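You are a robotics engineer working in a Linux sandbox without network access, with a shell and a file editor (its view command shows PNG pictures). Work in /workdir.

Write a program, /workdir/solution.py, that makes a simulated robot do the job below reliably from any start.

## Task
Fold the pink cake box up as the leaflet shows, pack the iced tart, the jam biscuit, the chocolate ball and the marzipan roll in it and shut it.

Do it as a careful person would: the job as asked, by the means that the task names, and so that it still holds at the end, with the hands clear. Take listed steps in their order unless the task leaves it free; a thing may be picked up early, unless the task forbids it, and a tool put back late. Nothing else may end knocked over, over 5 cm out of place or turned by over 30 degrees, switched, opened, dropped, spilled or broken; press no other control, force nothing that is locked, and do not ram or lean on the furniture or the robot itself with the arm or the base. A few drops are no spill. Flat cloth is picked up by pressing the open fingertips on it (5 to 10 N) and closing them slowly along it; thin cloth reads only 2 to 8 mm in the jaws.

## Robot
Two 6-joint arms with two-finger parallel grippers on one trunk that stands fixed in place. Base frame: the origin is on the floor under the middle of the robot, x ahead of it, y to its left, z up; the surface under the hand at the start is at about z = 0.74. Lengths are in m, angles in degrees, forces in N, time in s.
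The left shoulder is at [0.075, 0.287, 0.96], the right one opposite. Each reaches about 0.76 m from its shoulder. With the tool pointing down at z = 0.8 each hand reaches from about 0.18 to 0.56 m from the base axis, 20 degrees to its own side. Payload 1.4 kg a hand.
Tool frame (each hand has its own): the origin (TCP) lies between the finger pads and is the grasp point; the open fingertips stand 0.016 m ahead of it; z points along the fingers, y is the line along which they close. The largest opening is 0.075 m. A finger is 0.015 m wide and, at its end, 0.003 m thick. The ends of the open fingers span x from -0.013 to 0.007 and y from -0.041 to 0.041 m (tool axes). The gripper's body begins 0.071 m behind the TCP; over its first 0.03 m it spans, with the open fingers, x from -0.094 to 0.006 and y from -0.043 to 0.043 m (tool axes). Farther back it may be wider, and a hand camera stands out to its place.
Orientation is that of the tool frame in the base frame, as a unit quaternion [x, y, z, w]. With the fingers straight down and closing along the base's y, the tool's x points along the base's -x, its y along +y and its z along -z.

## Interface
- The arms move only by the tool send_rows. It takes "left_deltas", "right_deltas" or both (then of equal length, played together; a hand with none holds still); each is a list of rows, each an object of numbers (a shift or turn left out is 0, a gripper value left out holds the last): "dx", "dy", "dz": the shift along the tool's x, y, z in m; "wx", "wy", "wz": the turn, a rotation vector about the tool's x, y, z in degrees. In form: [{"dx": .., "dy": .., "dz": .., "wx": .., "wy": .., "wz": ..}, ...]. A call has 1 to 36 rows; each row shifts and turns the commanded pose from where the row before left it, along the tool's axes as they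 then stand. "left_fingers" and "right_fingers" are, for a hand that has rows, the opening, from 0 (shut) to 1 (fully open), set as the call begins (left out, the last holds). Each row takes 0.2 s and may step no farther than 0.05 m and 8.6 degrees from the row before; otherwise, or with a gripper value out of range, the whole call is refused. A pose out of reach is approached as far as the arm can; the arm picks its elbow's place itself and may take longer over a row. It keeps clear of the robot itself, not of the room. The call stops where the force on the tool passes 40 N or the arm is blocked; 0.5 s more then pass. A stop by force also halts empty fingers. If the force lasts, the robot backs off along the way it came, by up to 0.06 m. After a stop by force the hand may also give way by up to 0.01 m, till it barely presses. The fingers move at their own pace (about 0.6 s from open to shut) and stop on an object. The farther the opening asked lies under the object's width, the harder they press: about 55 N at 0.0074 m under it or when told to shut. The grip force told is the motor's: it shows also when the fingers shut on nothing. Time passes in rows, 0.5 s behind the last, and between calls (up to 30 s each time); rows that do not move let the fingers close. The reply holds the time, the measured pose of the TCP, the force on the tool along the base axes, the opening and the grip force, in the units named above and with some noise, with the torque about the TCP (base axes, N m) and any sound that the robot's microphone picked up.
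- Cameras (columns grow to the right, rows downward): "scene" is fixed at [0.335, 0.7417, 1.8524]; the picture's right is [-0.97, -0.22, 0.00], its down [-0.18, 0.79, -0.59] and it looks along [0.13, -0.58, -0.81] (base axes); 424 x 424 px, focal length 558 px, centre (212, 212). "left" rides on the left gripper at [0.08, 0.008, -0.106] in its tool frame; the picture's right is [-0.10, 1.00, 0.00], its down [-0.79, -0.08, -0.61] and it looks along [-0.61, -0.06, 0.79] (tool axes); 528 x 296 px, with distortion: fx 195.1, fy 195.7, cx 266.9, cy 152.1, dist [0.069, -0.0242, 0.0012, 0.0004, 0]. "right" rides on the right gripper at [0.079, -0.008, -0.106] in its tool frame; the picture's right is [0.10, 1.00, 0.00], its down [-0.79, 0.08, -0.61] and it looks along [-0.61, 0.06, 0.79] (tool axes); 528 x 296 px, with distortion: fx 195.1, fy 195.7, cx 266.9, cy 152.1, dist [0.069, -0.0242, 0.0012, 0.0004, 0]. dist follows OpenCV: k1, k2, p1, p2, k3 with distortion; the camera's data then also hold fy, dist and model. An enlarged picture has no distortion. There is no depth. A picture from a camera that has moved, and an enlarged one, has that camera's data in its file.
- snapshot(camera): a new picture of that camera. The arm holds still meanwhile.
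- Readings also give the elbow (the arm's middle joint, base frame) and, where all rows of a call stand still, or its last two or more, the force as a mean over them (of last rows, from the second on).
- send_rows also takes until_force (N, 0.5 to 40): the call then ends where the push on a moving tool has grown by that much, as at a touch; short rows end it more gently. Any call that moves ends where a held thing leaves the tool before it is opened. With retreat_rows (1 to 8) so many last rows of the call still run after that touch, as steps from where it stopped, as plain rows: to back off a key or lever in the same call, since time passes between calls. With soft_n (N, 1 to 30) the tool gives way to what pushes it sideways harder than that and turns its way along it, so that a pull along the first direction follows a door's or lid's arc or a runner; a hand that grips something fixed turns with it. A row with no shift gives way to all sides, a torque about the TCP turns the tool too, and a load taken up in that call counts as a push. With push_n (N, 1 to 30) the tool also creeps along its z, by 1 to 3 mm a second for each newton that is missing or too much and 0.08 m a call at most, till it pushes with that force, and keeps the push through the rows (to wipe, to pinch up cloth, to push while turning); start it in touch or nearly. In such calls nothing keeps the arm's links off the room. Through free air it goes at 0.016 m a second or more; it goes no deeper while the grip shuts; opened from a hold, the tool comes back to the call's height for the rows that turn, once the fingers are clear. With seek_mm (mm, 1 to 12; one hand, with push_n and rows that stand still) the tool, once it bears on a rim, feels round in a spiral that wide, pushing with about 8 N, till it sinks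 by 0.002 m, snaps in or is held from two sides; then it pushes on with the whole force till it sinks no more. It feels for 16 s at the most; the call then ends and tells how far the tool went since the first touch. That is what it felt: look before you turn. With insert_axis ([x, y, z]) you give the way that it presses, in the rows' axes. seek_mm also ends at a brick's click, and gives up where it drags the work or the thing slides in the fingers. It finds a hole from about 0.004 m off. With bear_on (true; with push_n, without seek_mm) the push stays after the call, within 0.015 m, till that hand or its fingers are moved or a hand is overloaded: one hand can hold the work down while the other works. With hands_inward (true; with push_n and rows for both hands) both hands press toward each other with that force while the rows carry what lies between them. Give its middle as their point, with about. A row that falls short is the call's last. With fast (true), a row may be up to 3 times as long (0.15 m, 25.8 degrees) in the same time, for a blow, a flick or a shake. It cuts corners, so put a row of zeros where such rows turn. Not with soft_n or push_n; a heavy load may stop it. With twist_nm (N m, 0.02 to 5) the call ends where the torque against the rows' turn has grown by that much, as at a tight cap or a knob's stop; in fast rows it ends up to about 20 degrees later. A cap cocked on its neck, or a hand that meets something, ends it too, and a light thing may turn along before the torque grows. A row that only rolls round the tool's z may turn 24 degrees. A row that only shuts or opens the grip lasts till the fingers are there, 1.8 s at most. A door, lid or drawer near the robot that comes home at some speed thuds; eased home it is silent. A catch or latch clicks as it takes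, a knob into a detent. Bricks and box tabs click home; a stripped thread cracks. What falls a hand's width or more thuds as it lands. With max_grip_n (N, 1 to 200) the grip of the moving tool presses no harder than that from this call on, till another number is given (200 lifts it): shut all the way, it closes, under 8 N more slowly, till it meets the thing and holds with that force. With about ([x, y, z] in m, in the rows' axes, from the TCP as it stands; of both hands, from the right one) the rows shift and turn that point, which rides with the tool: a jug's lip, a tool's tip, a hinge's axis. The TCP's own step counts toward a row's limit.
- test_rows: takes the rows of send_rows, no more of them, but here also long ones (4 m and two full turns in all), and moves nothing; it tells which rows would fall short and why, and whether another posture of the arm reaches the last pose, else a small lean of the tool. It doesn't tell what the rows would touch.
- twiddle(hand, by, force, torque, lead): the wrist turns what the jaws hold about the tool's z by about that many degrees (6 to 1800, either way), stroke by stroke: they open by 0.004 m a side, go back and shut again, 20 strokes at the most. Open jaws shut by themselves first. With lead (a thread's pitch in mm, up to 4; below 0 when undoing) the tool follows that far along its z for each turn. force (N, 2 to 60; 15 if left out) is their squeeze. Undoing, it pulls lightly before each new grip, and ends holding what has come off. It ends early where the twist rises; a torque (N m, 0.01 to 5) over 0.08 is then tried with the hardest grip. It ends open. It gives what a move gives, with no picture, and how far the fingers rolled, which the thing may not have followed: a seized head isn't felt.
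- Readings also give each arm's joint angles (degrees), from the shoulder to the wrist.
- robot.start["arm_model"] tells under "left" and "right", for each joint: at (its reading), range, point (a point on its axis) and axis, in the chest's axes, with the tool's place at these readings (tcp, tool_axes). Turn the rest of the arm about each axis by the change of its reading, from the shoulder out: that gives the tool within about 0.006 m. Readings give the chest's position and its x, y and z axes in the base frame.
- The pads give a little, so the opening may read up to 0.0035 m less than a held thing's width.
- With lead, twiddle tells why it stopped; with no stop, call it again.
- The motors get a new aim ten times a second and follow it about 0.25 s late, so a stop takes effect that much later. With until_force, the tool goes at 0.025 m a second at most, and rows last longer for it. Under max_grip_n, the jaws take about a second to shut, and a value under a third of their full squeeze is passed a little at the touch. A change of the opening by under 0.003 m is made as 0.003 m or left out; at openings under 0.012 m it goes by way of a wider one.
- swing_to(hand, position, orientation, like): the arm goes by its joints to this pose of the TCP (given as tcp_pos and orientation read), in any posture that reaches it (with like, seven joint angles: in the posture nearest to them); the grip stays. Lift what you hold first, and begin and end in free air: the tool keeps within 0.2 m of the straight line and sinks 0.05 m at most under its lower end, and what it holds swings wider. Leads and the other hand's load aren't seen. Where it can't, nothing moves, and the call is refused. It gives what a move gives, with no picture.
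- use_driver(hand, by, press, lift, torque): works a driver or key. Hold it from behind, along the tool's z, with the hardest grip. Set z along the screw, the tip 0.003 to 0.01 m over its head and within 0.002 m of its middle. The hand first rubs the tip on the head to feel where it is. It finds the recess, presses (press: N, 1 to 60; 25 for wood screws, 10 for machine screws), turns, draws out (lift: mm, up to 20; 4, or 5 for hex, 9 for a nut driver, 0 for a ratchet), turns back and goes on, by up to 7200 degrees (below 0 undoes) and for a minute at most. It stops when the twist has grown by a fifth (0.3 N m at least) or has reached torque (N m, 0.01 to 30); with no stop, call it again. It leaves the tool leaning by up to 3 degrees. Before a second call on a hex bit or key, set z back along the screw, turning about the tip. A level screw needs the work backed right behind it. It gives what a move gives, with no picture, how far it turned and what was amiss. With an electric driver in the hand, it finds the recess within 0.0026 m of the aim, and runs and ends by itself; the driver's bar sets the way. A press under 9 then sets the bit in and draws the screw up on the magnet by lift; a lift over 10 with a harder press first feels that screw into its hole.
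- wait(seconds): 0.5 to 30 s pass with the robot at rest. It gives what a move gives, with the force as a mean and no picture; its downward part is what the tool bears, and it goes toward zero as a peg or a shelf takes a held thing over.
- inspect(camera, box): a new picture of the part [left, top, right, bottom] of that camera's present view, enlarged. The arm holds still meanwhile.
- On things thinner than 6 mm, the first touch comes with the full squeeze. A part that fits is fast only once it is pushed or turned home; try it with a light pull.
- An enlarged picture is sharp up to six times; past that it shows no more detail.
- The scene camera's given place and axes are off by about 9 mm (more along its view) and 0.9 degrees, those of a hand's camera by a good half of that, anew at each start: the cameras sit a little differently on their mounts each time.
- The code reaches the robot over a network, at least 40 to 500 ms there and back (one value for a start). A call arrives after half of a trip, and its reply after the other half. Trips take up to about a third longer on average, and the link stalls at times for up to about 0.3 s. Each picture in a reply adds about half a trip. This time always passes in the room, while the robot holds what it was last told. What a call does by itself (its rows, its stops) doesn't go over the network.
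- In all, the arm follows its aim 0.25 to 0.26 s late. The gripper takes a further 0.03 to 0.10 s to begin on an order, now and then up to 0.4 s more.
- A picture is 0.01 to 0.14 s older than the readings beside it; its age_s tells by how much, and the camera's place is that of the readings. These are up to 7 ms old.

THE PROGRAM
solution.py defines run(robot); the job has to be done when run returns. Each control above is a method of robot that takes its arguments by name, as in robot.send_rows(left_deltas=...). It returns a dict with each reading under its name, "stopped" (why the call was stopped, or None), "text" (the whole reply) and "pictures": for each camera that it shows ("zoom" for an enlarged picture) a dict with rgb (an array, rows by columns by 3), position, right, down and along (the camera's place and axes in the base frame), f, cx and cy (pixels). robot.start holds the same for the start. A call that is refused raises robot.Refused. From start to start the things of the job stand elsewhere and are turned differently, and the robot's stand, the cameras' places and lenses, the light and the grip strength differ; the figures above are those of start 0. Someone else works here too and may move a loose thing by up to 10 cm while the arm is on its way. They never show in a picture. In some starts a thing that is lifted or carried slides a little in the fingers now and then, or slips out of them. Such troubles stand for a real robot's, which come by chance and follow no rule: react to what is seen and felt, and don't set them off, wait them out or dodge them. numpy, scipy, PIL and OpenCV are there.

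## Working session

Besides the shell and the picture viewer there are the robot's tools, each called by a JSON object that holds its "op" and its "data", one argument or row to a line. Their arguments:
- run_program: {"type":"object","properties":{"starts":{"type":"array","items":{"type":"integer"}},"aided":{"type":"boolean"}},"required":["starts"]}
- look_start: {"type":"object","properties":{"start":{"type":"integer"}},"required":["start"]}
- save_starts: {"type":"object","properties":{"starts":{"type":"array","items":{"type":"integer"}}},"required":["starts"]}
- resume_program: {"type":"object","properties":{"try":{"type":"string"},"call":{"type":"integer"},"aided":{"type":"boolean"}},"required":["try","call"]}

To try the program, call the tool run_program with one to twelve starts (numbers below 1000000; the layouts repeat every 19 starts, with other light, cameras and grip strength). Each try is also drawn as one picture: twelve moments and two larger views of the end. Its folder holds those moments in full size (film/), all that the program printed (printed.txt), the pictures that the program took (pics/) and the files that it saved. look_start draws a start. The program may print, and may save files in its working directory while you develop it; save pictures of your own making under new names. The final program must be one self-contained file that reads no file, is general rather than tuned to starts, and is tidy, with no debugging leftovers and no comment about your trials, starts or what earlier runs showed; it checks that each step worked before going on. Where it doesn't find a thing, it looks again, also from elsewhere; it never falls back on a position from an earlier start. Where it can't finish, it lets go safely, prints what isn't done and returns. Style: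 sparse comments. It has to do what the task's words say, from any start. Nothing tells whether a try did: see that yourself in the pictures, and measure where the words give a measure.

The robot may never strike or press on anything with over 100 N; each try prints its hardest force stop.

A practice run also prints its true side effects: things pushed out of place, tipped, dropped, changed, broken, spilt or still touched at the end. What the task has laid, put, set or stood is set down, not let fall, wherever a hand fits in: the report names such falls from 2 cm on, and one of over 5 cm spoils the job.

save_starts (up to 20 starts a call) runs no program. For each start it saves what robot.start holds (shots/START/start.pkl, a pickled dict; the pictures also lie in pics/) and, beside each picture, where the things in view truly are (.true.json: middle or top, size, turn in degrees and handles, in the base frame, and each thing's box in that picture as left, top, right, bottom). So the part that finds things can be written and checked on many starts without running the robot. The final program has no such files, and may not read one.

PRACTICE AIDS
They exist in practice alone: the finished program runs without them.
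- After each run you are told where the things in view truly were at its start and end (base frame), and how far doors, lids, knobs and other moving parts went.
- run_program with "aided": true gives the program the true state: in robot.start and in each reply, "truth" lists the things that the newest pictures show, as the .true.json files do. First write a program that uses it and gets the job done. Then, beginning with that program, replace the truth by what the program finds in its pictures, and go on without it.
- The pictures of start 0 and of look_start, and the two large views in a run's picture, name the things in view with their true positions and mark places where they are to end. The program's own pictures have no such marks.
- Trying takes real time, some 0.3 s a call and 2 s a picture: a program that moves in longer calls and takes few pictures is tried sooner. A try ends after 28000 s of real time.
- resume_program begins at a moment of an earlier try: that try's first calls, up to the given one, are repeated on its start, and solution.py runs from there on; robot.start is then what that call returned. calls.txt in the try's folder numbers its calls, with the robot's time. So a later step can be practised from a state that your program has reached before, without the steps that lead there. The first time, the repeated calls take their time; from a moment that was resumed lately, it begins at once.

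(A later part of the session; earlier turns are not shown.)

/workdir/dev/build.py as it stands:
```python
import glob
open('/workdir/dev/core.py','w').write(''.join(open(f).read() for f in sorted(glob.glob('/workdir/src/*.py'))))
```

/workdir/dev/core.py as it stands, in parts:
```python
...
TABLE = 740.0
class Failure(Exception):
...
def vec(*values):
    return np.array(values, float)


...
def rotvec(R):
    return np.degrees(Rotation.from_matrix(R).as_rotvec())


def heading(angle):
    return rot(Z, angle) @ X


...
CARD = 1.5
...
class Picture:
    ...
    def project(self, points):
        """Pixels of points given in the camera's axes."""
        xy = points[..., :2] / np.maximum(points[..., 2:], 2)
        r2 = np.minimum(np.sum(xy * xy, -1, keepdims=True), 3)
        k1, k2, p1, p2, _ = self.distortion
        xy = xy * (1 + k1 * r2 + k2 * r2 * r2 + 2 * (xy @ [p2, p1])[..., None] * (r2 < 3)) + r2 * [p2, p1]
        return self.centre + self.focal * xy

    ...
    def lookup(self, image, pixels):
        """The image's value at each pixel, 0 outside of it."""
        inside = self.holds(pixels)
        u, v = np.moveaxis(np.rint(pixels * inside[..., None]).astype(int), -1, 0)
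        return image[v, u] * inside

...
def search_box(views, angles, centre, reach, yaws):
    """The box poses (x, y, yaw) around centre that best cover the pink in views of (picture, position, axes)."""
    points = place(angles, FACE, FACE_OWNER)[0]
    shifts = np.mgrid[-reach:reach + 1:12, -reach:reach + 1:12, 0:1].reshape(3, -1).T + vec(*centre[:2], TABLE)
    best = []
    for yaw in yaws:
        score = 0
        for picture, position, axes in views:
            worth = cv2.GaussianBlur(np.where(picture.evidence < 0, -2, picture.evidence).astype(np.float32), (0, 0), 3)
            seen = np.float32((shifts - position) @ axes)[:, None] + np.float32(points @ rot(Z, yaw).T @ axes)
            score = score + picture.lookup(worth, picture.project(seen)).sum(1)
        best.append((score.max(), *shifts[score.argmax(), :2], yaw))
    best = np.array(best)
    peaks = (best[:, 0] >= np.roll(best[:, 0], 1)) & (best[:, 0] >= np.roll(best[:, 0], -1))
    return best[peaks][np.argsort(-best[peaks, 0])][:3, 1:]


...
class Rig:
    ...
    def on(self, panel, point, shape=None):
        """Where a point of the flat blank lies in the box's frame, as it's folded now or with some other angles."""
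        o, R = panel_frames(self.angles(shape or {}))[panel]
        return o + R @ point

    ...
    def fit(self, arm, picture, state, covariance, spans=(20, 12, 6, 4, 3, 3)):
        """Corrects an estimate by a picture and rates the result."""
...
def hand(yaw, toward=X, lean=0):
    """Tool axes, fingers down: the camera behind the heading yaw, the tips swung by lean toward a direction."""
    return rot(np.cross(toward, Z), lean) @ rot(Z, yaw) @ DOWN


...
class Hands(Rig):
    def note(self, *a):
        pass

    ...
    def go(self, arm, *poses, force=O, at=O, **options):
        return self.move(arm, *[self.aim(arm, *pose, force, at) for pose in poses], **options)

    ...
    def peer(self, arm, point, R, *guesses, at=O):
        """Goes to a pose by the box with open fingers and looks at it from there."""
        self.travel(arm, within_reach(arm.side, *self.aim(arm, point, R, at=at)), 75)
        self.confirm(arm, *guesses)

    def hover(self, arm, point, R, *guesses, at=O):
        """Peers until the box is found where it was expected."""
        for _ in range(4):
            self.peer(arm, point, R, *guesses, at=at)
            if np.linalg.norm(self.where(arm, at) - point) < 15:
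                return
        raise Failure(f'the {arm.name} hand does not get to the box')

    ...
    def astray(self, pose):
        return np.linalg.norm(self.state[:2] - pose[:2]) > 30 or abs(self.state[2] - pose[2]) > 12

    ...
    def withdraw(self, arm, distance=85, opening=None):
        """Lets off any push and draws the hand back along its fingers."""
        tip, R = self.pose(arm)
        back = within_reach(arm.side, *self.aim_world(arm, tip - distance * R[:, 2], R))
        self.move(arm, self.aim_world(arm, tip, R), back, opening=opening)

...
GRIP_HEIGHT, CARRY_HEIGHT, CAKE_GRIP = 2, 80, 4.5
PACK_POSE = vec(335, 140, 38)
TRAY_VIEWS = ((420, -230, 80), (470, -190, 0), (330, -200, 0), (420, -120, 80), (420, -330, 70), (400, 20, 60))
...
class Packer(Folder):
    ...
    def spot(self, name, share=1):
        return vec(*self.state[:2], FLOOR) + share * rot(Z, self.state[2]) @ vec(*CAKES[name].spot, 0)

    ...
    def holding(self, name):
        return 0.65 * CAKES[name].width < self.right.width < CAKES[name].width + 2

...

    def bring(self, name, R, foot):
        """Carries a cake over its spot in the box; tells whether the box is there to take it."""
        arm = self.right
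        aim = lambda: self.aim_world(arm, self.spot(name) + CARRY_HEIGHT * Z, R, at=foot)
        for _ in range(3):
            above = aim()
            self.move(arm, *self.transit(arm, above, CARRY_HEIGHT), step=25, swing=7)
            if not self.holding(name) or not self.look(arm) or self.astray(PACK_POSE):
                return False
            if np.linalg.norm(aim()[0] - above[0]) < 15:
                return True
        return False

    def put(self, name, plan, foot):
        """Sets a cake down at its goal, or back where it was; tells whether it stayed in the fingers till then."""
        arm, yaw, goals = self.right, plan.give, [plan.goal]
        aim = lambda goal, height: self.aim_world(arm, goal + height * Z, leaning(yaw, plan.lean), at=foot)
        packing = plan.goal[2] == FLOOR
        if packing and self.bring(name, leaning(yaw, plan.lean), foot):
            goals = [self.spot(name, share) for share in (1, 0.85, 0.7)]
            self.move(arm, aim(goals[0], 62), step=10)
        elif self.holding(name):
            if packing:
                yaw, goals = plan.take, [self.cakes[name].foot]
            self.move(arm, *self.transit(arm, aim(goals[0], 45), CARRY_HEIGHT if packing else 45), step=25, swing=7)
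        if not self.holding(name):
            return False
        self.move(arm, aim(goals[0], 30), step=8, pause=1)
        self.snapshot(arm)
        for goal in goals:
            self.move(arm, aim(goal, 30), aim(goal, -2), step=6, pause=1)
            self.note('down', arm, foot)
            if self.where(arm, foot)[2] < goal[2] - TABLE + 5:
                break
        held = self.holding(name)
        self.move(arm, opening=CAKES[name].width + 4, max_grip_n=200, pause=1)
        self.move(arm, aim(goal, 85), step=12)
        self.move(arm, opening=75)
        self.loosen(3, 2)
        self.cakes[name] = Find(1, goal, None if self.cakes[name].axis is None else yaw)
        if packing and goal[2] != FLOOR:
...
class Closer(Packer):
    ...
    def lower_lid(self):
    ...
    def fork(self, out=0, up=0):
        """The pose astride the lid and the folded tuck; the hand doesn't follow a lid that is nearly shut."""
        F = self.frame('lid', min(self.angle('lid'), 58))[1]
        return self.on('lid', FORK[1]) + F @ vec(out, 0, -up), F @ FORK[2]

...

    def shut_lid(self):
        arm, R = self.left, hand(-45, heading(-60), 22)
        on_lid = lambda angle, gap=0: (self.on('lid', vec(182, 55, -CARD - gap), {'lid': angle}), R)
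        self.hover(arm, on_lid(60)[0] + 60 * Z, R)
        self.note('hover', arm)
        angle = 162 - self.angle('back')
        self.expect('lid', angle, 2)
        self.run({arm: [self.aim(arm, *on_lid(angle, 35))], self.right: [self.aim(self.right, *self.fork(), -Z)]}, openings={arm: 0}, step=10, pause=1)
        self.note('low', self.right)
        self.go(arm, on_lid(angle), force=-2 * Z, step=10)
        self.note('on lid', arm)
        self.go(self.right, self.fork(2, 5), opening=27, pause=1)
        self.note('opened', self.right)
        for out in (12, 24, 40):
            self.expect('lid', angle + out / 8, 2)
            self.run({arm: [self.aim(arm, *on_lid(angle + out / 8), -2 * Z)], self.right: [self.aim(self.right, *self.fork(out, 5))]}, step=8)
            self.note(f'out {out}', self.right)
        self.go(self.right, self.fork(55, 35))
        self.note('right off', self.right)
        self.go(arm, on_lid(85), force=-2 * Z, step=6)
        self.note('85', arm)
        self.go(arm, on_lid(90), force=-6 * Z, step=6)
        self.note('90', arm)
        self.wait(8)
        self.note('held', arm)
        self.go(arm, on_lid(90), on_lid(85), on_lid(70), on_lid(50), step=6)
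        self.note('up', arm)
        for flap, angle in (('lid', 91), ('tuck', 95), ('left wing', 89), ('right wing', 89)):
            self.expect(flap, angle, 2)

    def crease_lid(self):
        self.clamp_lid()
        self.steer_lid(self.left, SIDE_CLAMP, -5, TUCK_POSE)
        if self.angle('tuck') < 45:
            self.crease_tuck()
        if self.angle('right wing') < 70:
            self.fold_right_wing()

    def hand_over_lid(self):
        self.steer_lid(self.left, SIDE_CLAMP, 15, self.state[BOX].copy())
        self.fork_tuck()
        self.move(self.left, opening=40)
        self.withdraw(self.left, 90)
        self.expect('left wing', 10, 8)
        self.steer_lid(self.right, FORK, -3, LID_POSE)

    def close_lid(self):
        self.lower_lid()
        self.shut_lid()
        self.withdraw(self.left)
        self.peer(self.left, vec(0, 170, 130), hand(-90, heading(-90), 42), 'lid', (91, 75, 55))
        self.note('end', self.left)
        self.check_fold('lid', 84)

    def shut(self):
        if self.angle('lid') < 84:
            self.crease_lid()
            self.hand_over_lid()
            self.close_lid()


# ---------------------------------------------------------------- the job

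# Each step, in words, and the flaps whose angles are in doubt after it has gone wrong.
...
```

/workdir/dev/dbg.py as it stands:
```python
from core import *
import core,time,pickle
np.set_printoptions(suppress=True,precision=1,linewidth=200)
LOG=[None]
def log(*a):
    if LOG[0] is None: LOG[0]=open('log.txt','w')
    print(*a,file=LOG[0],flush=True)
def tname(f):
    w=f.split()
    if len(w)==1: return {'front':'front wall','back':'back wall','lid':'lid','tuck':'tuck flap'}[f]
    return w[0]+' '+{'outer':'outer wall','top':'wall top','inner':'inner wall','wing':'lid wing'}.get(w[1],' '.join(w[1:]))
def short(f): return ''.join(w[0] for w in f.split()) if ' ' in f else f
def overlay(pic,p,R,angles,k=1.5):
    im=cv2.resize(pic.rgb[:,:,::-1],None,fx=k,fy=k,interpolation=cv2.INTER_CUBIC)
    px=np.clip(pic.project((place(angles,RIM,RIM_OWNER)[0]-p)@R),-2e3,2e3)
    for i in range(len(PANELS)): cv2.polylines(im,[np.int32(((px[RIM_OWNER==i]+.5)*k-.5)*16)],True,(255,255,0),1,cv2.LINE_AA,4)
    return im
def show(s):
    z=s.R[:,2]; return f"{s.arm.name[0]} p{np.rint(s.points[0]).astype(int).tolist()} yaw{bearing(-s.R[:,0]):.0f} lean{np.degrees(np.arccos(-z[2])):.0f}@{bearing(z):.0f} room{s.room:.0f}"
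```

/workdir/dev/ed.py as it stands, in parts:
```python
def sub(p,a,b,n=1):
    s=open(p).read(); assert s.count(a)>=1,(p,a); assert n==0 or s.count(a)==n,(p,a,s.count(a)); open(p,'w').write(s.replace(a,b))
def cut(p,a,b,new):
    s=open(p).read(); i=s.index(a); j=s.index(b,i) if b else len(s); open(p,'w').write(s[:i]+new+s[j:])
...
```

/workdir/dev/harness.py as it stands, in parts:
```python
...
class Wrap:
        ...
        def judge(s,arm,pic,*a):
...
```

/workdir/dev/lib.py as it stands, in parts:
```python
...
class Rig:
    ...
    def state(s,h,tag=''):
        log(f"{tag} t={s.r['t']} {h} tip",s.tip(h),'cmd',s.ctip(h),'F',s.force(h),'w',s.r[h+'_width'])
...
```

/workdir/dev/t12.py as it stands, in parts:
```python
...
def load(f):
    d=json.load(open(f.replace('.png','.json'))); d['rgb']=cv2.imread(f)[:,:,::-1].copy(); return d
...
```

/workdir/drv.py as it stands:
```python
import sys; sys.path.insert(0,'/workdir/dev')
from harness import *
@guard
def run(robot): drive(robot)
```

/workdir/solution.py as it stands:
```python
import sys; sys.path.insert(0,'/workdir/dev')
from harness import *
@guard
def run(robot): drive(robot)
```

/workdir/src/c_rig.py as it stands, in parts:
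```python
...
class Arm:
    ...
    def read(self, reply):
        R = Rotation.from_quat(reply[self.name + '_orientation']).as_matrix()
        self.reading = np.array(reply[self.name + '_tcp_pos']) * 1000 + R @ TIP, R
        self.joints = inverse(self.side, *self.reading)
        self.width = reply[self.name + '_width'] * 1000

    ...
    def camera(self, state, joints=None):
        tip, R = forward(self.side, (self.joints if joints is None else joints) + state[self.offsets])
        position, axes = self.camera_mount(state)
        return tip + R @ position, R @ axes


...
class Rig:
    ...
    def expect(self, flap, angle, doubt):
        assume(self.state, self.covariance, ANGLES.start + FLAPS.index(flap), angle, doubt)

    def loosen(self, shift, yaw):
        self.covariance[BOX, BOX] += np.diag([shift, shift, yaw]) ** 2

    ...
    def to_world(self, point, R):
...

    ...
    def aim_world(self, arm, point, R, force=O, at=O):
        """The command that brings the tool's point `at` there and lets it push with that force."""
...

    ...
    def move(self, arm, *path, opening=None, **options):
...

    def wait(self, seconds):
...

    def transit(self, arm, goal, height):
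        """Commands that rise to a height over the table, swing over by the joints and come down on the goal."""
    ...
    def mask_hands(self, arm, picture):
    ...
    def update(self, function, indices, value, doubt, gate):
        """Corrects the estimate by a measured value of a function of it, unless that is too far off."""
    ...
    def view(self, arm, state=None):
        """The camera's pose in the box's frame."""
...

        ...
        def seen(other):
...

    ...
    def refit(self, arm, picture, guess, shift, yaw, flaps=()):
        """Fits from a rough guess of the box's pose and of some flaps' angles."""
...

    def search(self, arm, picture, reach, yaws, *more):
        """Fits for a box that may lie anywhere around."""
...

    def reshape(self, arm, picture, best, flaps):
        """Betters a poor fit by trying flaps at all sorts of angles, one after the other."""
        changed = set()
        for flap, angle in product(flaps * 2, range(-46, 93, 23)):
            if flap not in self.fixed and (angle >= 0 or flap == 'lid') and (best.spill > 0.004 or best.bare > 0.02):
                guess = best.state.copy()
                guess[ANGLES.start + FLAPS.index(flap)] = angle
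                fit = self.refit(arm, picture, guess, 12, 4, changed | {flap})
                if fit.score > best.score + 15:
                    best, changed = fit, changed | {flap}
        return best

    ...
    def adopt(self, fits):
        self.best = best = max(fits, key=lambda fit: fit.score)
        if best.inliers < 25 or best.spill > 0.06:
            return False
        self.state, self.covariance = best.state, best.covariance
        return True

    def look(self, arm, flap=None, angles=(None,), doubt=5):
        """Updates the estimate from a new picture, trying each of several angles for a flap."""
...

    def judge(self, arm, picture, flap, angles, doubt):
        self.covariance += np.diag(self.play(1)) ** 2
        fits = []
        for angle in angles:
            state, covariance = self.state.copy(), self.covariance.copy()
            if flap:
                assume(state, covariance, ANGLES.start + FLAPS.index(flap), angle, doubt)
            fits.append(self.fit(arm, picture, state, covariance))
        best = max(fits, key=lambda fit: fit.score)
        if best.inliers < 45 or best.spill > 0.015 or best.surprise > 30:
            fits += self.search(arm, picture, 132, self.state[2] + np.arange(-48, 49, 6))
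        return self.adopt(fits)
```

View /workdir/m.png

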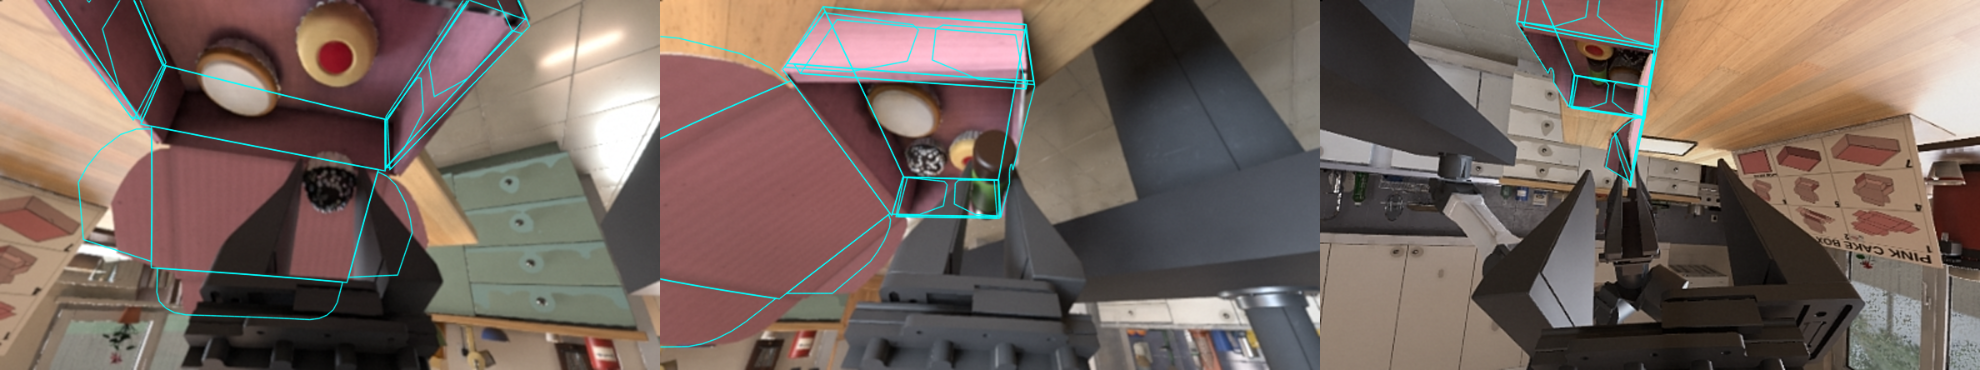

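```bash
cd /workdir/dev; cat > c12.py <<'E'
from harness import *
import sys
ims=[]
for p in sys.argv[1:]:
    b,name,pic,a,T=pickle.load(open('/workdir/runs/'+p+'.pkl','rb'))
    g=Closer.__new__(Closer); g.__dict__.update(b); g.stopped=None; arm=g.left if name=='left' else g.right
    pic=g.mask_hands(arm,Picture(pic)); print(p,g.state[:3].round(1),np.sqrt(np.diag(g.covariance)[:3]).round(1))
    print(search_box([(pic,*arm.camera(g.state))],g.state[ANGLES],g.state[BOX],132,g.state[2]+np.arange(-48,49,6)).round())
    fits=[g.fit(arm,pic,g.state,g.covariance)]+g.search(arm,pic,132,g.state[2]+np.arange(-48,49,6))+[g.refit(arm,pic,g.state,15,8),g.refit(arm,pic,vec(330,146,46),15,8)]
    for f in fits: print('  ',[round(float(x),3) for x in f[:5]],f.state[:3].round(1),f.state[ANGLES].round())
    ims.append(np.hstack([cv2.resize(overlay(pic,*g.view(arm,b.state),b.state[ANGLES]),(528,296)) for b in (fits[1],fits[-2],fits[-1])]))
cv2.imwrite('/workdir/m.png',np.vstack(ims))
E
python3 c12.py 085_start5/ov/466 085_start5/ov/491
```

```text
085_start5/ov/466 [333.5 140.2  37.9] [1.3 1.7 0.3]
[[429. 248.  74.]
 [441. 248.  38.]
 [405. 272.   2.]]
   [1251.523, 28.0, 0.009, 0.255, 9.835] [333.5 139.9  38. ] [ 89.  87. -40.   0.  89.  90.  90.  89.  89.  13.  89.  90.  90.  90.  90.   1.]
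   [462.867, 34.0, 0.361, 0.144, 34.186] [394.7 241.6  64.3] [ 89.  78. -48.   0.  90.  90.  90.  89.  89.  14.  89.  90.  90.  90.  90.   1.]
   [367.104, 33.0, 0.694, 0.084, 10.511] [427.7 285.4  20.9] [ 88.  85. -42.   0.  90.  90.  90.  89.  89.  14.  89.  90.  90.  90.  90.   1.]
   [550.848, 30.0, 0.383, 0.096, 1.825] [399.2 270.5   0.5] [ 88.  87. -38.   0.  90.  90.  90.  89.  89.  13.  89.  90.  90.  90.  90.   1.]
   [1514.658, 130.0, 0.0, 0.176, 21.965] [331.4 145.6  44.8] [ 89.  86. -38.  -0.  89.  90.  90.  89.  89.  13.  89.  90.  90.  90.  90.   1.]
   [1516.278, 131.0, 0.0, 0.176, 20.884] [331.1 145.9  44.8] [ 89.  86. -38.  -0.  89.  90.  90.  89.  89.  13.  89.  90.  90.  90.  90.   1.]
085_start5/ov/491 [333.4 139.9  37.9] [1.3 1.6 0.3]
[[393. 272.  74.]
 [393. 272.  62.]
 [393. 272.  50.]]
   [1705.637, 80.0, 0.026, 0.13, 23.606] [333.2 139.3  37.9] [ 88.  86. -39.   0.  89.  90.  90.  89.  89.  13.  89.  90.  90.  90.  90.   1.]
   [1298.376, 59.0, 0.139, 0.032, 1.568] [395.2 250.7  73.4] [ 88.  87. -40.  -0.  89.  90.  90.  89.  89.  13.  89.  90.  90.  90.  90.   1.]
   [1330.288, 54.0, 0.133, 0.016, 9.345] [390.4 259.3  65.3] [ 88.  92. -36.   0.  89.  90.  90.  89.  89.  12.  89.  90.  90.  90.  90.   1.]
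   [1307.665, 40.0, 0.141, 0.026, 9.551] [402.  250.7  56.1] [ 88.  92. -36.   0.  89.  90.  90.  89.  89.  14.  89.  90.  90.  90.  90.   1.]
   [1894.79, 161.0, 0.0, 0.106, 12.981] [331.9 139.   44.2] [ 92.  87. -39.  -0.  89.  90.  90.  89.  89.  13.  89.  90.  90.  90.  90.   1.]
   [1890.026, 156.0, 0.0, 0.106, 12.908] [331.5 139.2  44.2] [ 92.  87. -40.  -0.  89.  90.  90.  89.  89.  13.  89.  90.  90.  90.  90.   1.]
```

View /workdir/m.png

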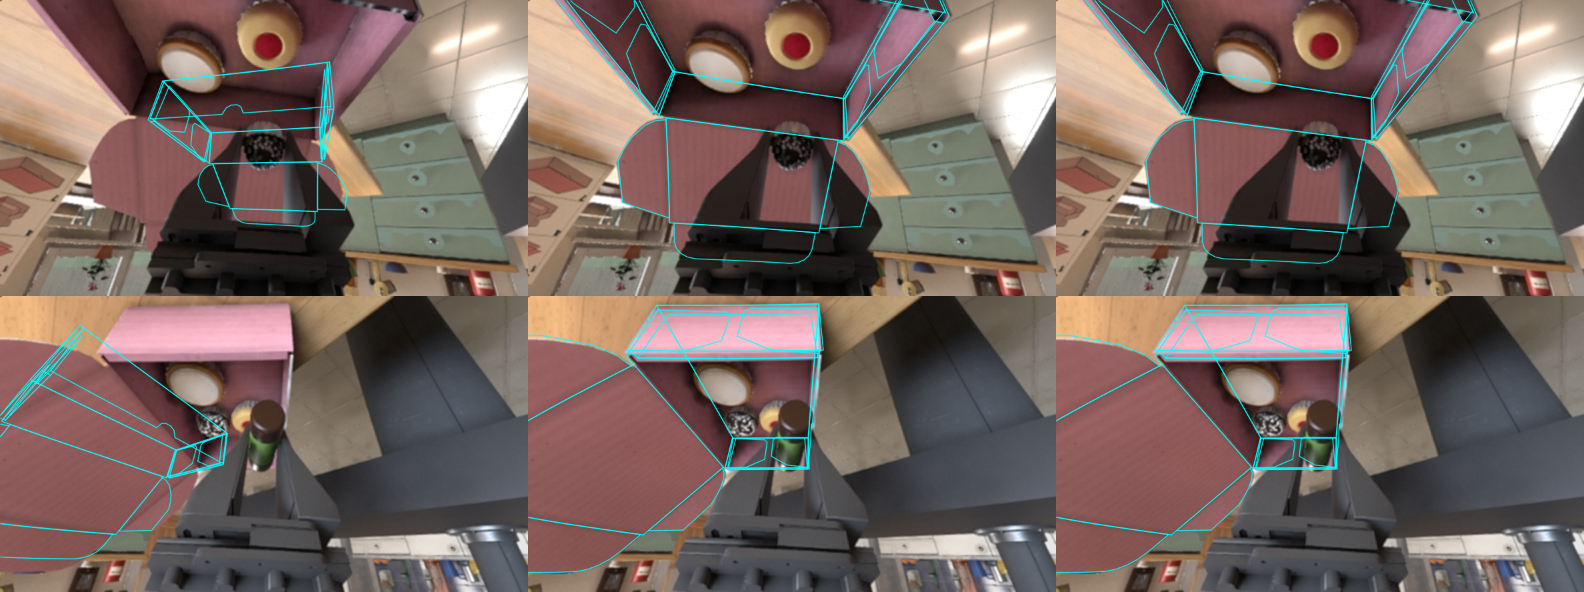

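```bash
cd /workdir; cp -r src bak/src_087; nproc; python3 - <<'E'
import sys; sys.path.insert(0,'dev'); from ed import *
sub(R,"""            fits += self.search(arm, picture, 132, self.state[2] + np.arange(-48, 49, 6))
""","""            guess = best.state.copy()
            fits += [self.refit(arm, picture, guess, 15, 8)] + self.search(arm, picture, 132, self.state[2] + np.arange(-48, 49, 6))
""")
E
python3 dev/build.py; cd dev; cat > c13.py <<'E'
from harness import *
import sys,glob
from multiprocessing import Pool
cv2.setNumThreads(1)
def one(a):
    i,p=a; rng=np.random.default_rng(i)
    def load():
        b,name,pic,a,T=pickle.load(open(p,'rb'))
        g=Closer.__new__(Closer); g.__dict__.update(b); g.stopped=None; arm=g.left if name=='left' else g.right
        return g,arm,g.mask_hands(arm,Picture(pic)),a
    g,arm,pic,a=load()
    if not g.judge(arm,pic,*a): return None
    ref=g.view(arm); b0=g.best
    g,arm,pic,a=load(); d=rng.uniform(20,100); g.state[:2]+=d*heading(rng.uniform(0,360))[:2]; g.state[2]+=rng.uniform(-15,15)
    ok=g.judge(arm,pic,*a); v=g.view(arm); b=g.best
    return p,d,ok,np.linalg.norm(v[0]-ref[0]),np.linalg.norm(rotvec(v[1]@ref[1].T)),b[:5],b0[:5]
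if __name__=='__main__':
    fs=sorted(glob.glob('/workdir/runs/085_start*/ov/*.pkl')); fs=fs[::max(1,len(fs)//int(sys.argv[1]))]
    with Pool(int(sys.argv[2])) as P: r=[x for x in P.map(one,list(enumerate(fs))) if x]
    pickle.dump(r,open('c13.pkl','wb'))
    good=[x for x in r if x[2] and x[3]<10]; bad=[x for x in r if x[2] and x[3]>=10]
    print(len(r),'good',len(good),'rejected',sum(not x[2] for x in r),'wrong',len(bad))
    for x in bad[:25]: print(x[0][14:],'%.0f err %.0f %.0f'%(x[1],x[3],x[4]),[round(float(k),3) for k in x[5]],[round(float(k),3) for k in x[6]])
E
time OMP_NUM_THREADS=1 OPENBLAS_NUM_THREADS=1 python3 c13.py 200 4
```

```text
2
207 good 173 rejected 19 wrong 15
085_start12/ov/500.pkl 33 err 30 3 [466.434, 138.0, 0.007, 0.015, 79.451] [567.869, 176.0, 0.0, 0.022, 2.181]
085_start12/ov/544.pkl 55 err 23 6 [543.458, 307.0, 0.027, 0.156, 2.284] [512.398, 255.0, 0.0, 0.139, 12.644]
085_start13/ov/280.pkl 92 err 15 2 [808.72, 198.0, 0.0, 0.05, 6.56] [814.56, 175.0, 0.0, 0.04, 2.881]
085_start13/ov/384.pkl 49 err 48 1 [806.236, 133.0, 0.011, 0.373, 6.407] [1452.966, 339.0, 0.015, 0.011, 2.227]
085_start15/ov/512.pkl 66 err 83 2 [358.874, 117.0, 0.009, 0.056, 5.612] [435.621, 150.0, 0.0, 0.009, 3.878]
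085_start16/ov/240.pkl 55 err 23 2 [842.064, 187.0, 0.0, 0.062, 6.112] [880.542, 188.0, 0.0, 0.038, 5.076]
085_start3/ov/285.pkl 73 err 36 0 [1654.159, 81.0, 0.056, 0.02, 13.843] [1900.608, 115.0, 0.0, 0.023, 20.544]
085_start3/ov/528.pkl 98 err 119 6 [-305.621, 66.0, 0.0, 281.031, 18.363] [579.738, 178.0, 0.0, 0.011, 1.485]
085_start4/ov/486.pkl 20 err 60 9 [402.06, 116.0, 0.0, 0.359, 4.12] [599.905, 199.0, 0.0, 0.103, 10.269]
085_start4/ov/543.pkl 59 err 27 7 [491.39, 315.0, 0.031, 0.206, 4.82] [493.431, 286.0, 0.0, 0.195, 2.978]
085_start5/ov/424.pkl 29 err 22 3 [1599.632, 56.0, 0.0, 0.168, 27.055] [1827.043, 121.0, 0.0, 0.094, 21.034]
085_start5/ov/503.pkl 42 err 33 6 [521.46, 297.0, 0.0, 0.099, 10.761] [395.571, 179.0, 0.01, 0.146, 16.058]
085_start6/ov/506.pkl 64 err 22 5 [495.237, 317.0, 0.021, 0.235, 14.646] [479.202, 271.0, 0.0, 0.223, 7.916]
085_start7/ov/081.pkl 98 err 47 1 [1706.497, 36.0, 0.007, 0.047, 3.165] [1608.294, 86.0, 0.0, 0.146, 0.372]
085_start7/ov/312.pkl 72 err 30 0 [1876.232, 72.0, 0.056, 0.01, 18.336] [2068.847, 95.0, 0.0, 0.032, 1.426]
real	2m7.270s
user	3m30.657s
sys	0m11.867s
```

```bash
cd /workdir; python3 - <<'E'
import sys; sys.path.insert(0,'dev'); from ed import *
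sub(V,"""            score = score + picture.lookup(worth, picture.project(seen)).sum(1)
""","""            area = (np.linalg.norm(position - shifts.mean(0)) / np.maximum(seen[..., 2], 80)) ** 2
            score = score + np.sum(picture.lookup(worth, picture.project(seen)) * area, 1)
""")
sub(R,"""            guess = best.state.copy()
            fits += [self.refit(arm, picture, guess, 15, 8)] + self.search(arm, picture, 132, self.state[2] + np.arange(-48, 49, 6))
""","""            fits += self.search(arm, picture, 132, self.state[2] + np.arange(-48, 49, 6))
            fits += [self.refit(arm, picture, fit.state, 15, 8) for fit in (best, max(fits, key=attrgetter('score')))]
""")
E
python3 dev/build.py; cd dev; time OMP_NUM_THREADS=1 OPENBLAS_NUM_THREADS=1 python3 c13.py 200 2; cat c9.py
```

```text
207 good 188 rejected 6 wrong 13
085_start12/ov/544.pkl 55 err 23 6 [543.458, 307.0, 0.027, 0.156, 2.284] [512.398, 255.0, 0.0, 0.139, 12.644]
085_start13/ov/280.pkl 92 err 13 1 [804.134, 191.0, 0.0, 0.052, 4.453] [814.56, 175.0, 0.0, 0.04, 2.881]
085_start13/ov/384.pkl 49 err 48 1 [806.236, 133.0, 0.011, 0.373, 6.407] [1452.966, 339.0, 0.015, 0.011, 2.227]
085_start13/ov/555.pkl 69 err 26 5 [626.353, 248.0, 0.001, 0.244, 3.375] [663.585, 270.0, 0.0, 0.236, 2.19]
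085_start3/ov/528.pkl 98 err 119 6 [-305.621, 66.0, 0.0, 281.031, 18.363] [579.738, 178.0, 0.0, 0.011, 1.485]
085_start4/ov/486.pkl 20 err 60 9 [402.06, 116.0, 0.0, 0.359, 4.12] [599.905, 199.0, 0.0, 0.103, 10.269]
085_start4/ov/543.pkl 59 err 28 7 [488.515, 312.0, 0.031, 0.207, 2.89] [493.431, 286.0, 0.0, 0.195, 2.978]
085_start5/ov/190.pkl 85 err 144 25 [857.535, 39.0, 0.033, 0.05, 7.49] [1049.395, 124.0, 0.0, 0.003, 7.851]
085_start5/ov/424.pkl 29 err 22 3 [1599.632, 56.0, 0.0, 0.168, 27.055] [1827.043, 121.0, 0.0, 0.094, 21.034]
085_start5/ov/503.pkl 42 err 33 6 [522.524, 295.0, 0.0, 0.099, 4.873] [395.571, 179.0, 0.01, 0.146, 16.058]
085_start6/ov/506.pkl 64 err 22 5 [495.237, 317.0, 0.021, 0.235, 14.646] [479.202, 271.0, 0.0, 0.223, 7.916]
085_start7/ov/081.pkl 98 err 47 1 [1706.497, 36.0, 0.007, 0.047, 3.165] [1608.294, 86.0, 0.0, 0.146, 0.372]
085_start7/ov/547.pkl 93 err 205 38 [564.837, 177.0, 0.046, 0.17, 37.766] [743.05, 271.0, 0.0, 0.148, 4.619]
from harness import *
import sys,glob
for run in sys.argv[1:]:
    S=pickle.load(open(f'/workdir/runs/{run}/cakes.pkl','rb'))
    for s in S:
        if s['by']!='survey_cakes': continue
        pic=Picture(s['data']); eye,axes=s['cam']; out=[]
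        for n in CAKES:
            f=find_cake(pic,eye,axes,n,vec(420,s['pose'][0][1]+30,TRAY),270)
            t=s['truth'].get(n); out.append(f"{n[:4]} {f.score:.2f} "+(f"d{np.linalg.norm(f.foot[:2]-np.array(t['centre'][:2])*1e3):.0f}" if t else '--'))
        print(run,s['n'],s['pose'][0].astype(int),*out)
real	2m7.953s
user	3m42.546s
sys	0m12.713s
```

```bash
cd /workdir; python3 - <<'E'
import sys; sys.path.insert(0,'dev'); from ed import *
sub(R,"if best.inliers < 45 or best.spill > 0.015 or best.surprise > 30:","if best.inliers < 45 or best.spill > 0.015 or best.bare > 0.2 or best.surprise > 30:")
sub(R,"if best.inliers < 25 or best.spill > 0.06:","if best.inliers < 25 or best.spill > 0.06 or best.bare > 0.45:")
cut(P,"    def bring(self","    def put(self",'''    def bring(self, name, R, foot):
        """Carries a cake past the lid's wing and over its spot; tells whether the box is there to take it."""
        arm = self.right
        gate = self.aim_world(arm, self.to_world(GATE, R)[0], R, at=foot)
        aim = lambda: self.aim_world(arm, self.spot(name) + CARRY_HEIGHT * Z, R, at=foot)
        self.move(arm, *self.transit(arm, gate, CARRY_HEIGHT), swing=7)
        for _ in range(4):
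            if not self.holding(name) or not self.look(arm) or self.astray(PACK_POSE):
                break
            if np.linalg.norm(aim()[0] - arm.command[0]) < 15:
                return True
            self.move(arm, aim())
        self.move(arm, gate)
        return False

''')
sub(P,"PACK_POSE = vec(335, 140, 38)","PACK_POSE, GATE = vec(335, 140, 38), vec(0, -180, CARRY_HEIGHT)")
sub(P,"goal[2] - TABLE + 5","goal[2] - TABLE + 10")
sub(P,"CARRY_HEIGHT if packing else 45), step=25, swing=7)","CARRY_HEIGHT if packing else 45), swing=7)")
cut(G,"    def shut_lid(self","    def crease_lid",'''    def on_lid(self, angle, gap=0):
        return self.on('lid', vec(182, 55, -CARD - gap), {'lid': angle}), hand(-45, heading(-60), 22)

    def tuck_in(self):
        """Lowers the tuck behind the front wall and draws the fork out while the other hand keeps the lid down."""
        left, right = self.arms
        self.hover(left, *self.on_lid(60, 60))
        self.note('hover', left)
        angle = 162 - self.angle('back')
        self.expect('lid', angle, 2)
        self.run({left: [self.aim(left, *self.on_lid(angle, 35))], right: [self.aim(right, *self.fork(), -Z)]},
                 openings={left: 0}, step=10, pause=1)
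        self.note('low', right)
        self.go(left, self.on_lid(angle), force=-2 * Z, step=10)
        self.note('on lid', left)
        self.go(right, self.fork(2, 5), opening=27, pause=1)
        self.note('opened', right)
        for out in (12, 24, 40):
            self.expect('lid', angle + out / 8, 2)
            self.run({left: [self.aim(left, *self.on_lid(angle + out / 8), -2 * Z)],
                      right: [self.aim(right, *self.fork(out, 5))]}, step=8)
            self.note(f'out {out}', right)
        self.go(right, self.fork(55, 35))
        self.note('right off', right)

    def press_lid(self):
        """Holds the lid shut till its crease has set; tells whether it stays so."""
        arm = self.left
        if arm.width > 10:
            self.hover(arm, *self.on_lid(70, 60))
            self.go(arm, self.on_lid(70, 10), opening=0, pause=1)
        self.go(arm, self.on_lid(85), force=-2 * Z, step=6)
        self.note('85', arm)
        self.go(arm, self.on_lid(90), force=-6 * Z, step=6)
        self.note('90', arm)
        self.wait(8)
        self.go(arm, *map(self.on_lid, (90, 85, 70, 50)), step=6)
        self.note('up', arm)
        for flap, angle in (('lid', 91), ('tuck', 95), ('left wing', 89), ('right wing', 89)):
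            self.expect(flap, angle, 2)
        self.withdraw(arm)
        self.loosen(3, 2)
        self.peer(arm, vec(0, 170, 130), hand(-90, heading(-90), 42), 'lid', (91, 75, 55))
        self.note('end', arm)
        return self.angle('lid') > 85

''')
s=open(G).read(); i=s.index("    def close_lid")
open(G,'w').write(s[:i]+'''    def shut(self):
        if self.angle('lid') < 65:
            self.crease_lid()
            self.hand_over_lid()
            self.lower_lid()
            self.tuck_in()
        if not self.press_lid():
            raise Failure('the lid does not stay shut')
''')
E
python3 dev/build.py; cat dev/ed.py; cp drv.py solution.py
```

```text
def sub(p,a,b,n=1):
    s=open(p).read(); assert s.count(a)>=1,(p,a); assert n==0 or s.count(a)==n,(p,a,s.count(a)); open(p,'w').write(s.replace(a,b))
def cut(p,a,b,new):
    s=open(p).read(); i=s.index(a); j=s.index(b,i) if b else len(s); open(p,'w').write(s[:i]+new+s[j:])
A,V,R,H,F,P,G,J=['/workdir/src/'+n+'.py' for n in 'a_geometry b_vision c_rig d_hands e_fold f_pack g_shut h_job'.split()]
```

```bash
cd /workdir; python3 - <<'E'
import sys; sys.path.insert(0,'dev'); from ed import *
sub(G,"        self.hover(left, *self.on_lid(60, 60))\n","        tip, R = self.on_lid(60)\n        self.hover(left, tip + 60 * Z, R)\n")
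E
python3 dev/build.py; python3 -c "print([ (n,n%19) for n in (1007,2018,3039,4011,5025,6031,7040,8010,9018,10024,11036,12055)])"
```

```text
[(1007, 0), (2018, 4), (3039, 18), (4011, 2), (5025, 9), (6031, 8), (7040, 10), (8010, 11), (9018, 12), (10024, 11), (11036, 16), (12055, 9)]
```

{"op": "run_program", "data": {
  "starts": [1007,3039,2019,4007,5025,6031,7040,8010,9018,10027,11036,12049],
  "aided": true
}}

```text
start 1007: the program ran to its end; ended at 1046 s after 586 calls; force stops 0; side effects: none; picture: runs/086_start1007/film.png
truly, at the start (base frame, m): pink cake box middle [0.407, 0.15, 0.741], turned -84.0 degrees; iced tart middle [0.486, -0.153, 0.756], turned -41.0 degrees; pink cake box inside top [0.411, 0.15, 0.742], turned -84.0 degrees; jam biscuit middle [0.558, -0.216, 0.756], turned -41.0 degrees; chocolate ball middle [0.407, -0.244, 0.759], turned -41.0 degrees; marzipan roll middle [0.48, -0.307, 0.756], turned -35.0 degrees; pink cake box right front ear middle [0.337, 0.028, 0.741], turned to -0.0 degrees (shut 90.0, open 0.0); pink cake box front wall middle [0.323, 0.141, 0.741], turned to 0.0 degrees (shut 90.0, open 0.0); pink cake box right outer wall middle [0.42, 0.034, 0.741], turned to -0.0 degrees (shut 90.0, open 0.0); pink cake box right wall top middle [0.423, 0.005, 0.741], turned to 0.0 degrees (shut 90.0, open 0.0); pink cake box right inner wall middle [0.426, -0.022, 0.741], turned to 0.0 degrees (shut 90.0, open 0.0); pink cake box left front ear middle [0.312, 0.254, 0.741], turned to -0.0 degrees (shut 90.0, open 0.0); pink cake box right back ear middle [0.502, 0.045, 0.741], turned to 0.0 degrees (shut 90.0, open 0.0); pink cake box left outer wall middle [0.394, 0.266, 0.741], turned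 to -0.0 degrees (shut 90.0, open 0.0); pink cake box back wall middle [0.491, 0.159, 0.741], turned to -0.0 degrees (shut 90.0, open 0.0); pink cake box left wall top middle [0.391, 0.294, 0.741], turned to 0.0 degrees (shut 90.0, open 0.0)
truly, at the end (base frame, m): cake sheet middle [0.483, -0.23, 0.744], turned -41.0 degrees; pink cake box left wall top middle [0.382, 0.213, 0.793], turned to 89.0 degrees (shut 90.0, open 0.0); pink cake box left outer wall middle [0.381, 0.215, 0.767], turned to 89.5 degrees (shut 90.0, open 0.0); pink cake box left lid wing middle [0.383, 0.207, 0.771], turned to 88.8 degrees (shut 90.0, open 0.0); pink cake box lid middle [0.421, 0.133, 0.791], turned to 90.7 degrees (shut 90.0, open 0.0); pink cake box back wall middle [0.473, 0.159, 0.767], turned to 91.5 degrees (shut 90.0, open 0.0); pink cake box tuck flap middle [0.372, 0.109, 0.766], turned to 94.0 degrees (shut 90.0, open 0.0); pink cake box front wall middle [0.368, 0.107, 0.767], turned to 89.1 degrees (shut 90.0, open 0.0); pink cake box right wall top middle [0.46, 0.054, 0.793], turned to 87.8 degrees (shut 90.0, open 0.0); pink cake box right outer wall middle [0.461, 0.052, 0.767], turned to 89.5 degrees (shut 90.0, open 0.0); pink cake box right lid wing middle [0.455, 0.059, 0.771], turned to 91.6 degrees (shut 90.0, open 0.0); pink cake box right inner wall middle [0.459, 0.056, 0.768], turned to 91.4 degrees (shut 90.0, open 0.0)
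truly, parts that move: pink cake box right front ear turns from 90 (shut) to 0 (open) degrees: -0 at the start, -8.6 to 144.4 on the way, 89.5 at the end; pink cake box front wall turns from 90 (shut) to 0 (open) degrees: 0 at the start, 0 to 144.9 on the way, 89.1 at the end; pink cake box right outer wall turns from 90 (shut) to 0 (open) degrees: -0 at the start, -0.1 to 90.5 on the way, 89.5 at the end; pink cake box right wall top turns from 90 (shut) to 0 (open) degrees: 0 at the start, -0.6 to 100.6 on the way, 87.8 at the end; pink cake box right inner wall turns from 90 (shut) to 0 (open) degrees: 0 at the start, -0.4 to 107.2 on the way, 91.4 at the end; pink cake box left front ear turns from 90 (shut) to 0 (open) degrees: -0 at the start, -8.6 to 147.7 on the way, 89.5 at the end; pink cake box right back ear turns from 90 (shut) to 0 (open) degrees: 0 at the start, -3.7 to 147.8 on the way, 89.5 at the end; pink cake box left outer wall turns from 90 (shut) to 0 (open) degrees: -0 at the start, -0.2 to 89.8 on the way, 89.5 at the end

start 3039: the program ran to its end; ended at 1106 s after 657 calls; force stops 1, the hardest at 40 N; side effects: none; picture: runs/086_start3039/film.png
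truly, at the start (base frame, m): pink cake box middle [0.466, 0.186, 0.741], turned -95.0 degrees; iced tart middle [0.513, -0.246, 0.756], turned 120.0 degrees; pink cake box inside top [0.47, 0.185, 0.742], turned -95.0 degrees; jam biscuit middle [0.465, -0.163, 0.756], turned 120.0 degrees; chocolate ball middle [0.617, -0.187, 0.759], turned 120.0 degrees; marzipan roll middle [0.569, -0.104, 0.756], turned 126.0 degrees; pink cake box right front ear middle [0.373, 0.08, 0.741], turned to -0.0 degrees (shut 90.0, open 0.0); pink cake box front wall middle [0.382, 0.193, 0.741], turned to 0.0 degrees (shut 90.0, open 0.0); pink cake box right outer wall middle [0.456, 0.069, 0.741], turned to -0.0 degrees (shut 90.0, open 0.0); pink cake box right wall top middle [0.453, 0.041, 0.741], turned to 0.0 degrees (shut 90.0, open 0.0); pink cake box right inner wall middle [0.45, 0.013, 0.741], turned to 0.0 degrees (shut 90.0, open 0.0); pink cake box left front ear middle [0.394, 0.307, 0.741], turned to -0.0 degrees (shut 90.0, open 0.0); pink cake box right back ear middle [0.538, 0.065, 0.741], turned to 0.0 degrees (shut 90.0, open 0.0); pink cake box left outer wall middle [0.476, 0.302, 0.741], turned to -0.0 degrees (shut 90.0, open 0.0); pink cake box back wall middle [0.55, 0.178, 0.741], turned to -0.0 degrees (shut 90.0, open 0.0); pink cake box left wall top middle [0.479, 0.33, 0.741], turned to 0.0 degrees (shut 90.0, open 0.0)
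truly, at the end (base frame, m): pink cake box middle [0.425, 0.132, 0.741], turned -64.0 degrees; pink cake box inside top [0.429, 0.133, 0.742], turned -64.0 degrees; jam biscuit middle [0.404, 0.149, 0.754], turned 137.0 degrees; pink cake box left wall top middle [0.387, 0.211, 0.793], turned to 88.4 degrees (shut 90.0, open 0.0); pink cake box left outer wall middle [0.386, 0.214, 0.767], turned to 89.5 degrees (shut 90.0, open 0.0); pink cake box left back ear middle [0.416, 0.225, 0.765], turned to 89.5 degrees (shut 90.0, open 0.0); pink cake box left inner wall middle [0.388, 0.209, 0.768], turned to 90.8 degrees (shut 90.0, open 0.0); pink cake box left lid wing middle [0.387, 0.205, 0.771], turned to 88.8 degrees (shut 90.0, open 0.0); cake sheet middle [0.541, -0.175, 0.744], turned 120.0 degrees; pink cake box lid middle [0.425, 0.132, 0.791], turned to 90.7 degrees (shut 90.0, open 0.0); pink cake box back wall middle [0.477, 0.157, 0.767], turned to 91.5 degrees (shut 90.0, open 0.0); pink cake box tuck flap middle [0.376, 0.108, 0.766], turned to 95.0 degrees (shut 90.0, open 0.0); pink cake box front wall middle [0.372, 0.106, 0.767], turned to 89.1 degrees (shut 90.0, open 0.0); pink cake box right front ear middle [0.434, 0.037, 0.766], turned to 89.5 degrees (shut 90.0, open 0.0); pink cake box right wall top middle [0.464, 0.052, 0.793], turned to 87.2 degrees (shut 90.0, open 0.0); pink cake box right outer wall middle [0.465, 0.05, 0.767], turned to 89.5 degrees (shut 90.0, open 0.0)
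truly, parts that move: pink cake box right front ear turns from 90 (shut) to 0 (open) degrees: -0 at the start, -6.9 to 138.4 on the way, 89.5 at the end; pink cake box front wall turns from 90 (shut) to 0 (open) degrees: 0 at the start, 0 to 144 on the way, 89.1 at the end; pink cake box right outer wall turns from 90 (shut) to 0 (open) degrees: -0 at the start, -0 to 90.5 on the way, 89.5 at the end; pink cake box right wall top turns from 90 (shut) to 0 (open) degrees: 0 at the start, -0.3 to 89 on the way, 87.2 at the end; pink cake box right inner wall turns from 90 (shut) to 0 (open) degrees: 0 at the start, -0.2 to 107.3 on the way, 92 at the end; pink cake box left front ear turns from 90 (shut) to 0 (open) degrees: -0 at the start, -6.9 to 164 on the way, 89.5 at the end; pink cake box right back ear turns from 90 (shut) to 0 (open) degrees: 0 at the start, -5.9 to 149.5 on the way, 89.5 at the end; pink cake box left outer wall turns from 90 (shut) to 0 (open) degrees: -0 at the start, -0.7 to 90.5 on the way, 89.5 at the end
Once more, as the left hand does not get to the box.

start 2019: the program ran to its end; ended at 903 s after 557 calls; force stops 0; side effects: none; picture: runs/086_start2019/film.png
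truly, at the start (base frame, m): pink cake box middle [0.488, 0.182, 0.741], turned -62.0 degrees; iced tart middle [0.53, -0.366, 0.756], turned 103.0 degrees; pink cake box inside top [0.492, 0.184, 0.742], turned -62.0 degrees; jam biscuit middle [0.509, -0.273, 0.756], turned 103.0 degrees; chocolate ball middle [0.647, -0.34, 0.759], turned 103.0 degrees; marzipan roll middle [0.626, -0.246, 0.756], turned 109.0 degrees; pink cake box front wall middle [0.414, 0.142, 0.741], turned to 0.0 degrees (shut 90.0, open 0.0); pink cake box left front ear middle [0.361, 0.243, 0.741], turned to -0.0 degrees (shut 90.0, open 0.0); pink cake box right front ear middle [0.47, 0.042, 0.741], turned to -0.0 degrees (shut 90.0, open 0.0); pink cake box left outer wall middle [0.433, 0.285, 0.741], turned to -0.0 degrees (shut 90.0, open 0.0); pink cake box right outer wall middle [0.544, 0.079, 0.741], turned to -0.0 degrees (shut 90.0, open 0.0); pink cake box left wall top middle [0.419, 0.31, 0.741], turned to 0.0 degrees (shut 90.0, open 0.0); pink cake box right wall top middle [0.557, 0.054, 0.741], turned to 0.0 degrees (shut 90.0, open 0.0); pink cake box left inner wall middle [0.406, 0.334, 0.741], turned to 0.0 degrees (shut 90.0, open 0.0); pink cake box right inner wall middle [0.571, 0.029, 0.741], turned to 0.0 degrees (shut 90.0, open 0.0); pink cake box back wall middle [0.563, 0.222, 0.741], turned to -0.0 degrees (shut 90.0, open 0.0)
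truly, at the end (base frame, m): pink cake box left wall top middle [0.365, 0.222, 0.793], turned to 91.2 degrees (shut 90.0, open 0.0); pink cake box left outer wall middle [0.364, 0.224, 0.767], turned to 89.5 degrees (shut 90.0, open 0.0); pink cake box left lid wing middle [0.366, 0.216, 0.771], turned to 88.8 degrees (shut 90.0, open 0.0); cake sheet middle [0.579, -0.306, 0.744], turned 103.0 degrees; pink cake box lid middle [0.408, 0.144, 0.791], turned to 90.7 degrees (shut 90.0, open 0.0); pink cake box tuck flap middle [0.36, 0.117, 0.766], turned to 94.2 degrees (shut 90.0, open 0.0); pink cake box front wall middle [0.357, 0.115, 0.767], turned to 89.1 degrees (shut 90.0, open 0.0); pink cake box right wall top middle [0.452, 0.067, 0.793], turned to 88.2 degrees (shut 90.0, open 0.0); pink cake box right outer wall middle [0.453, 0.065, 0.767], turned to 89.5 degrees (shut 90.0, open 0.0); pink cake box right lid wing middle [0.447, 0.071, 0.771], turned to 88.9 degrees (shut 90.0, open 0.0); pink cake box right inner wall middle [0.45, 0.069, 0.768], turned to 91.0 degrees (shut 90.0, open 0.0)
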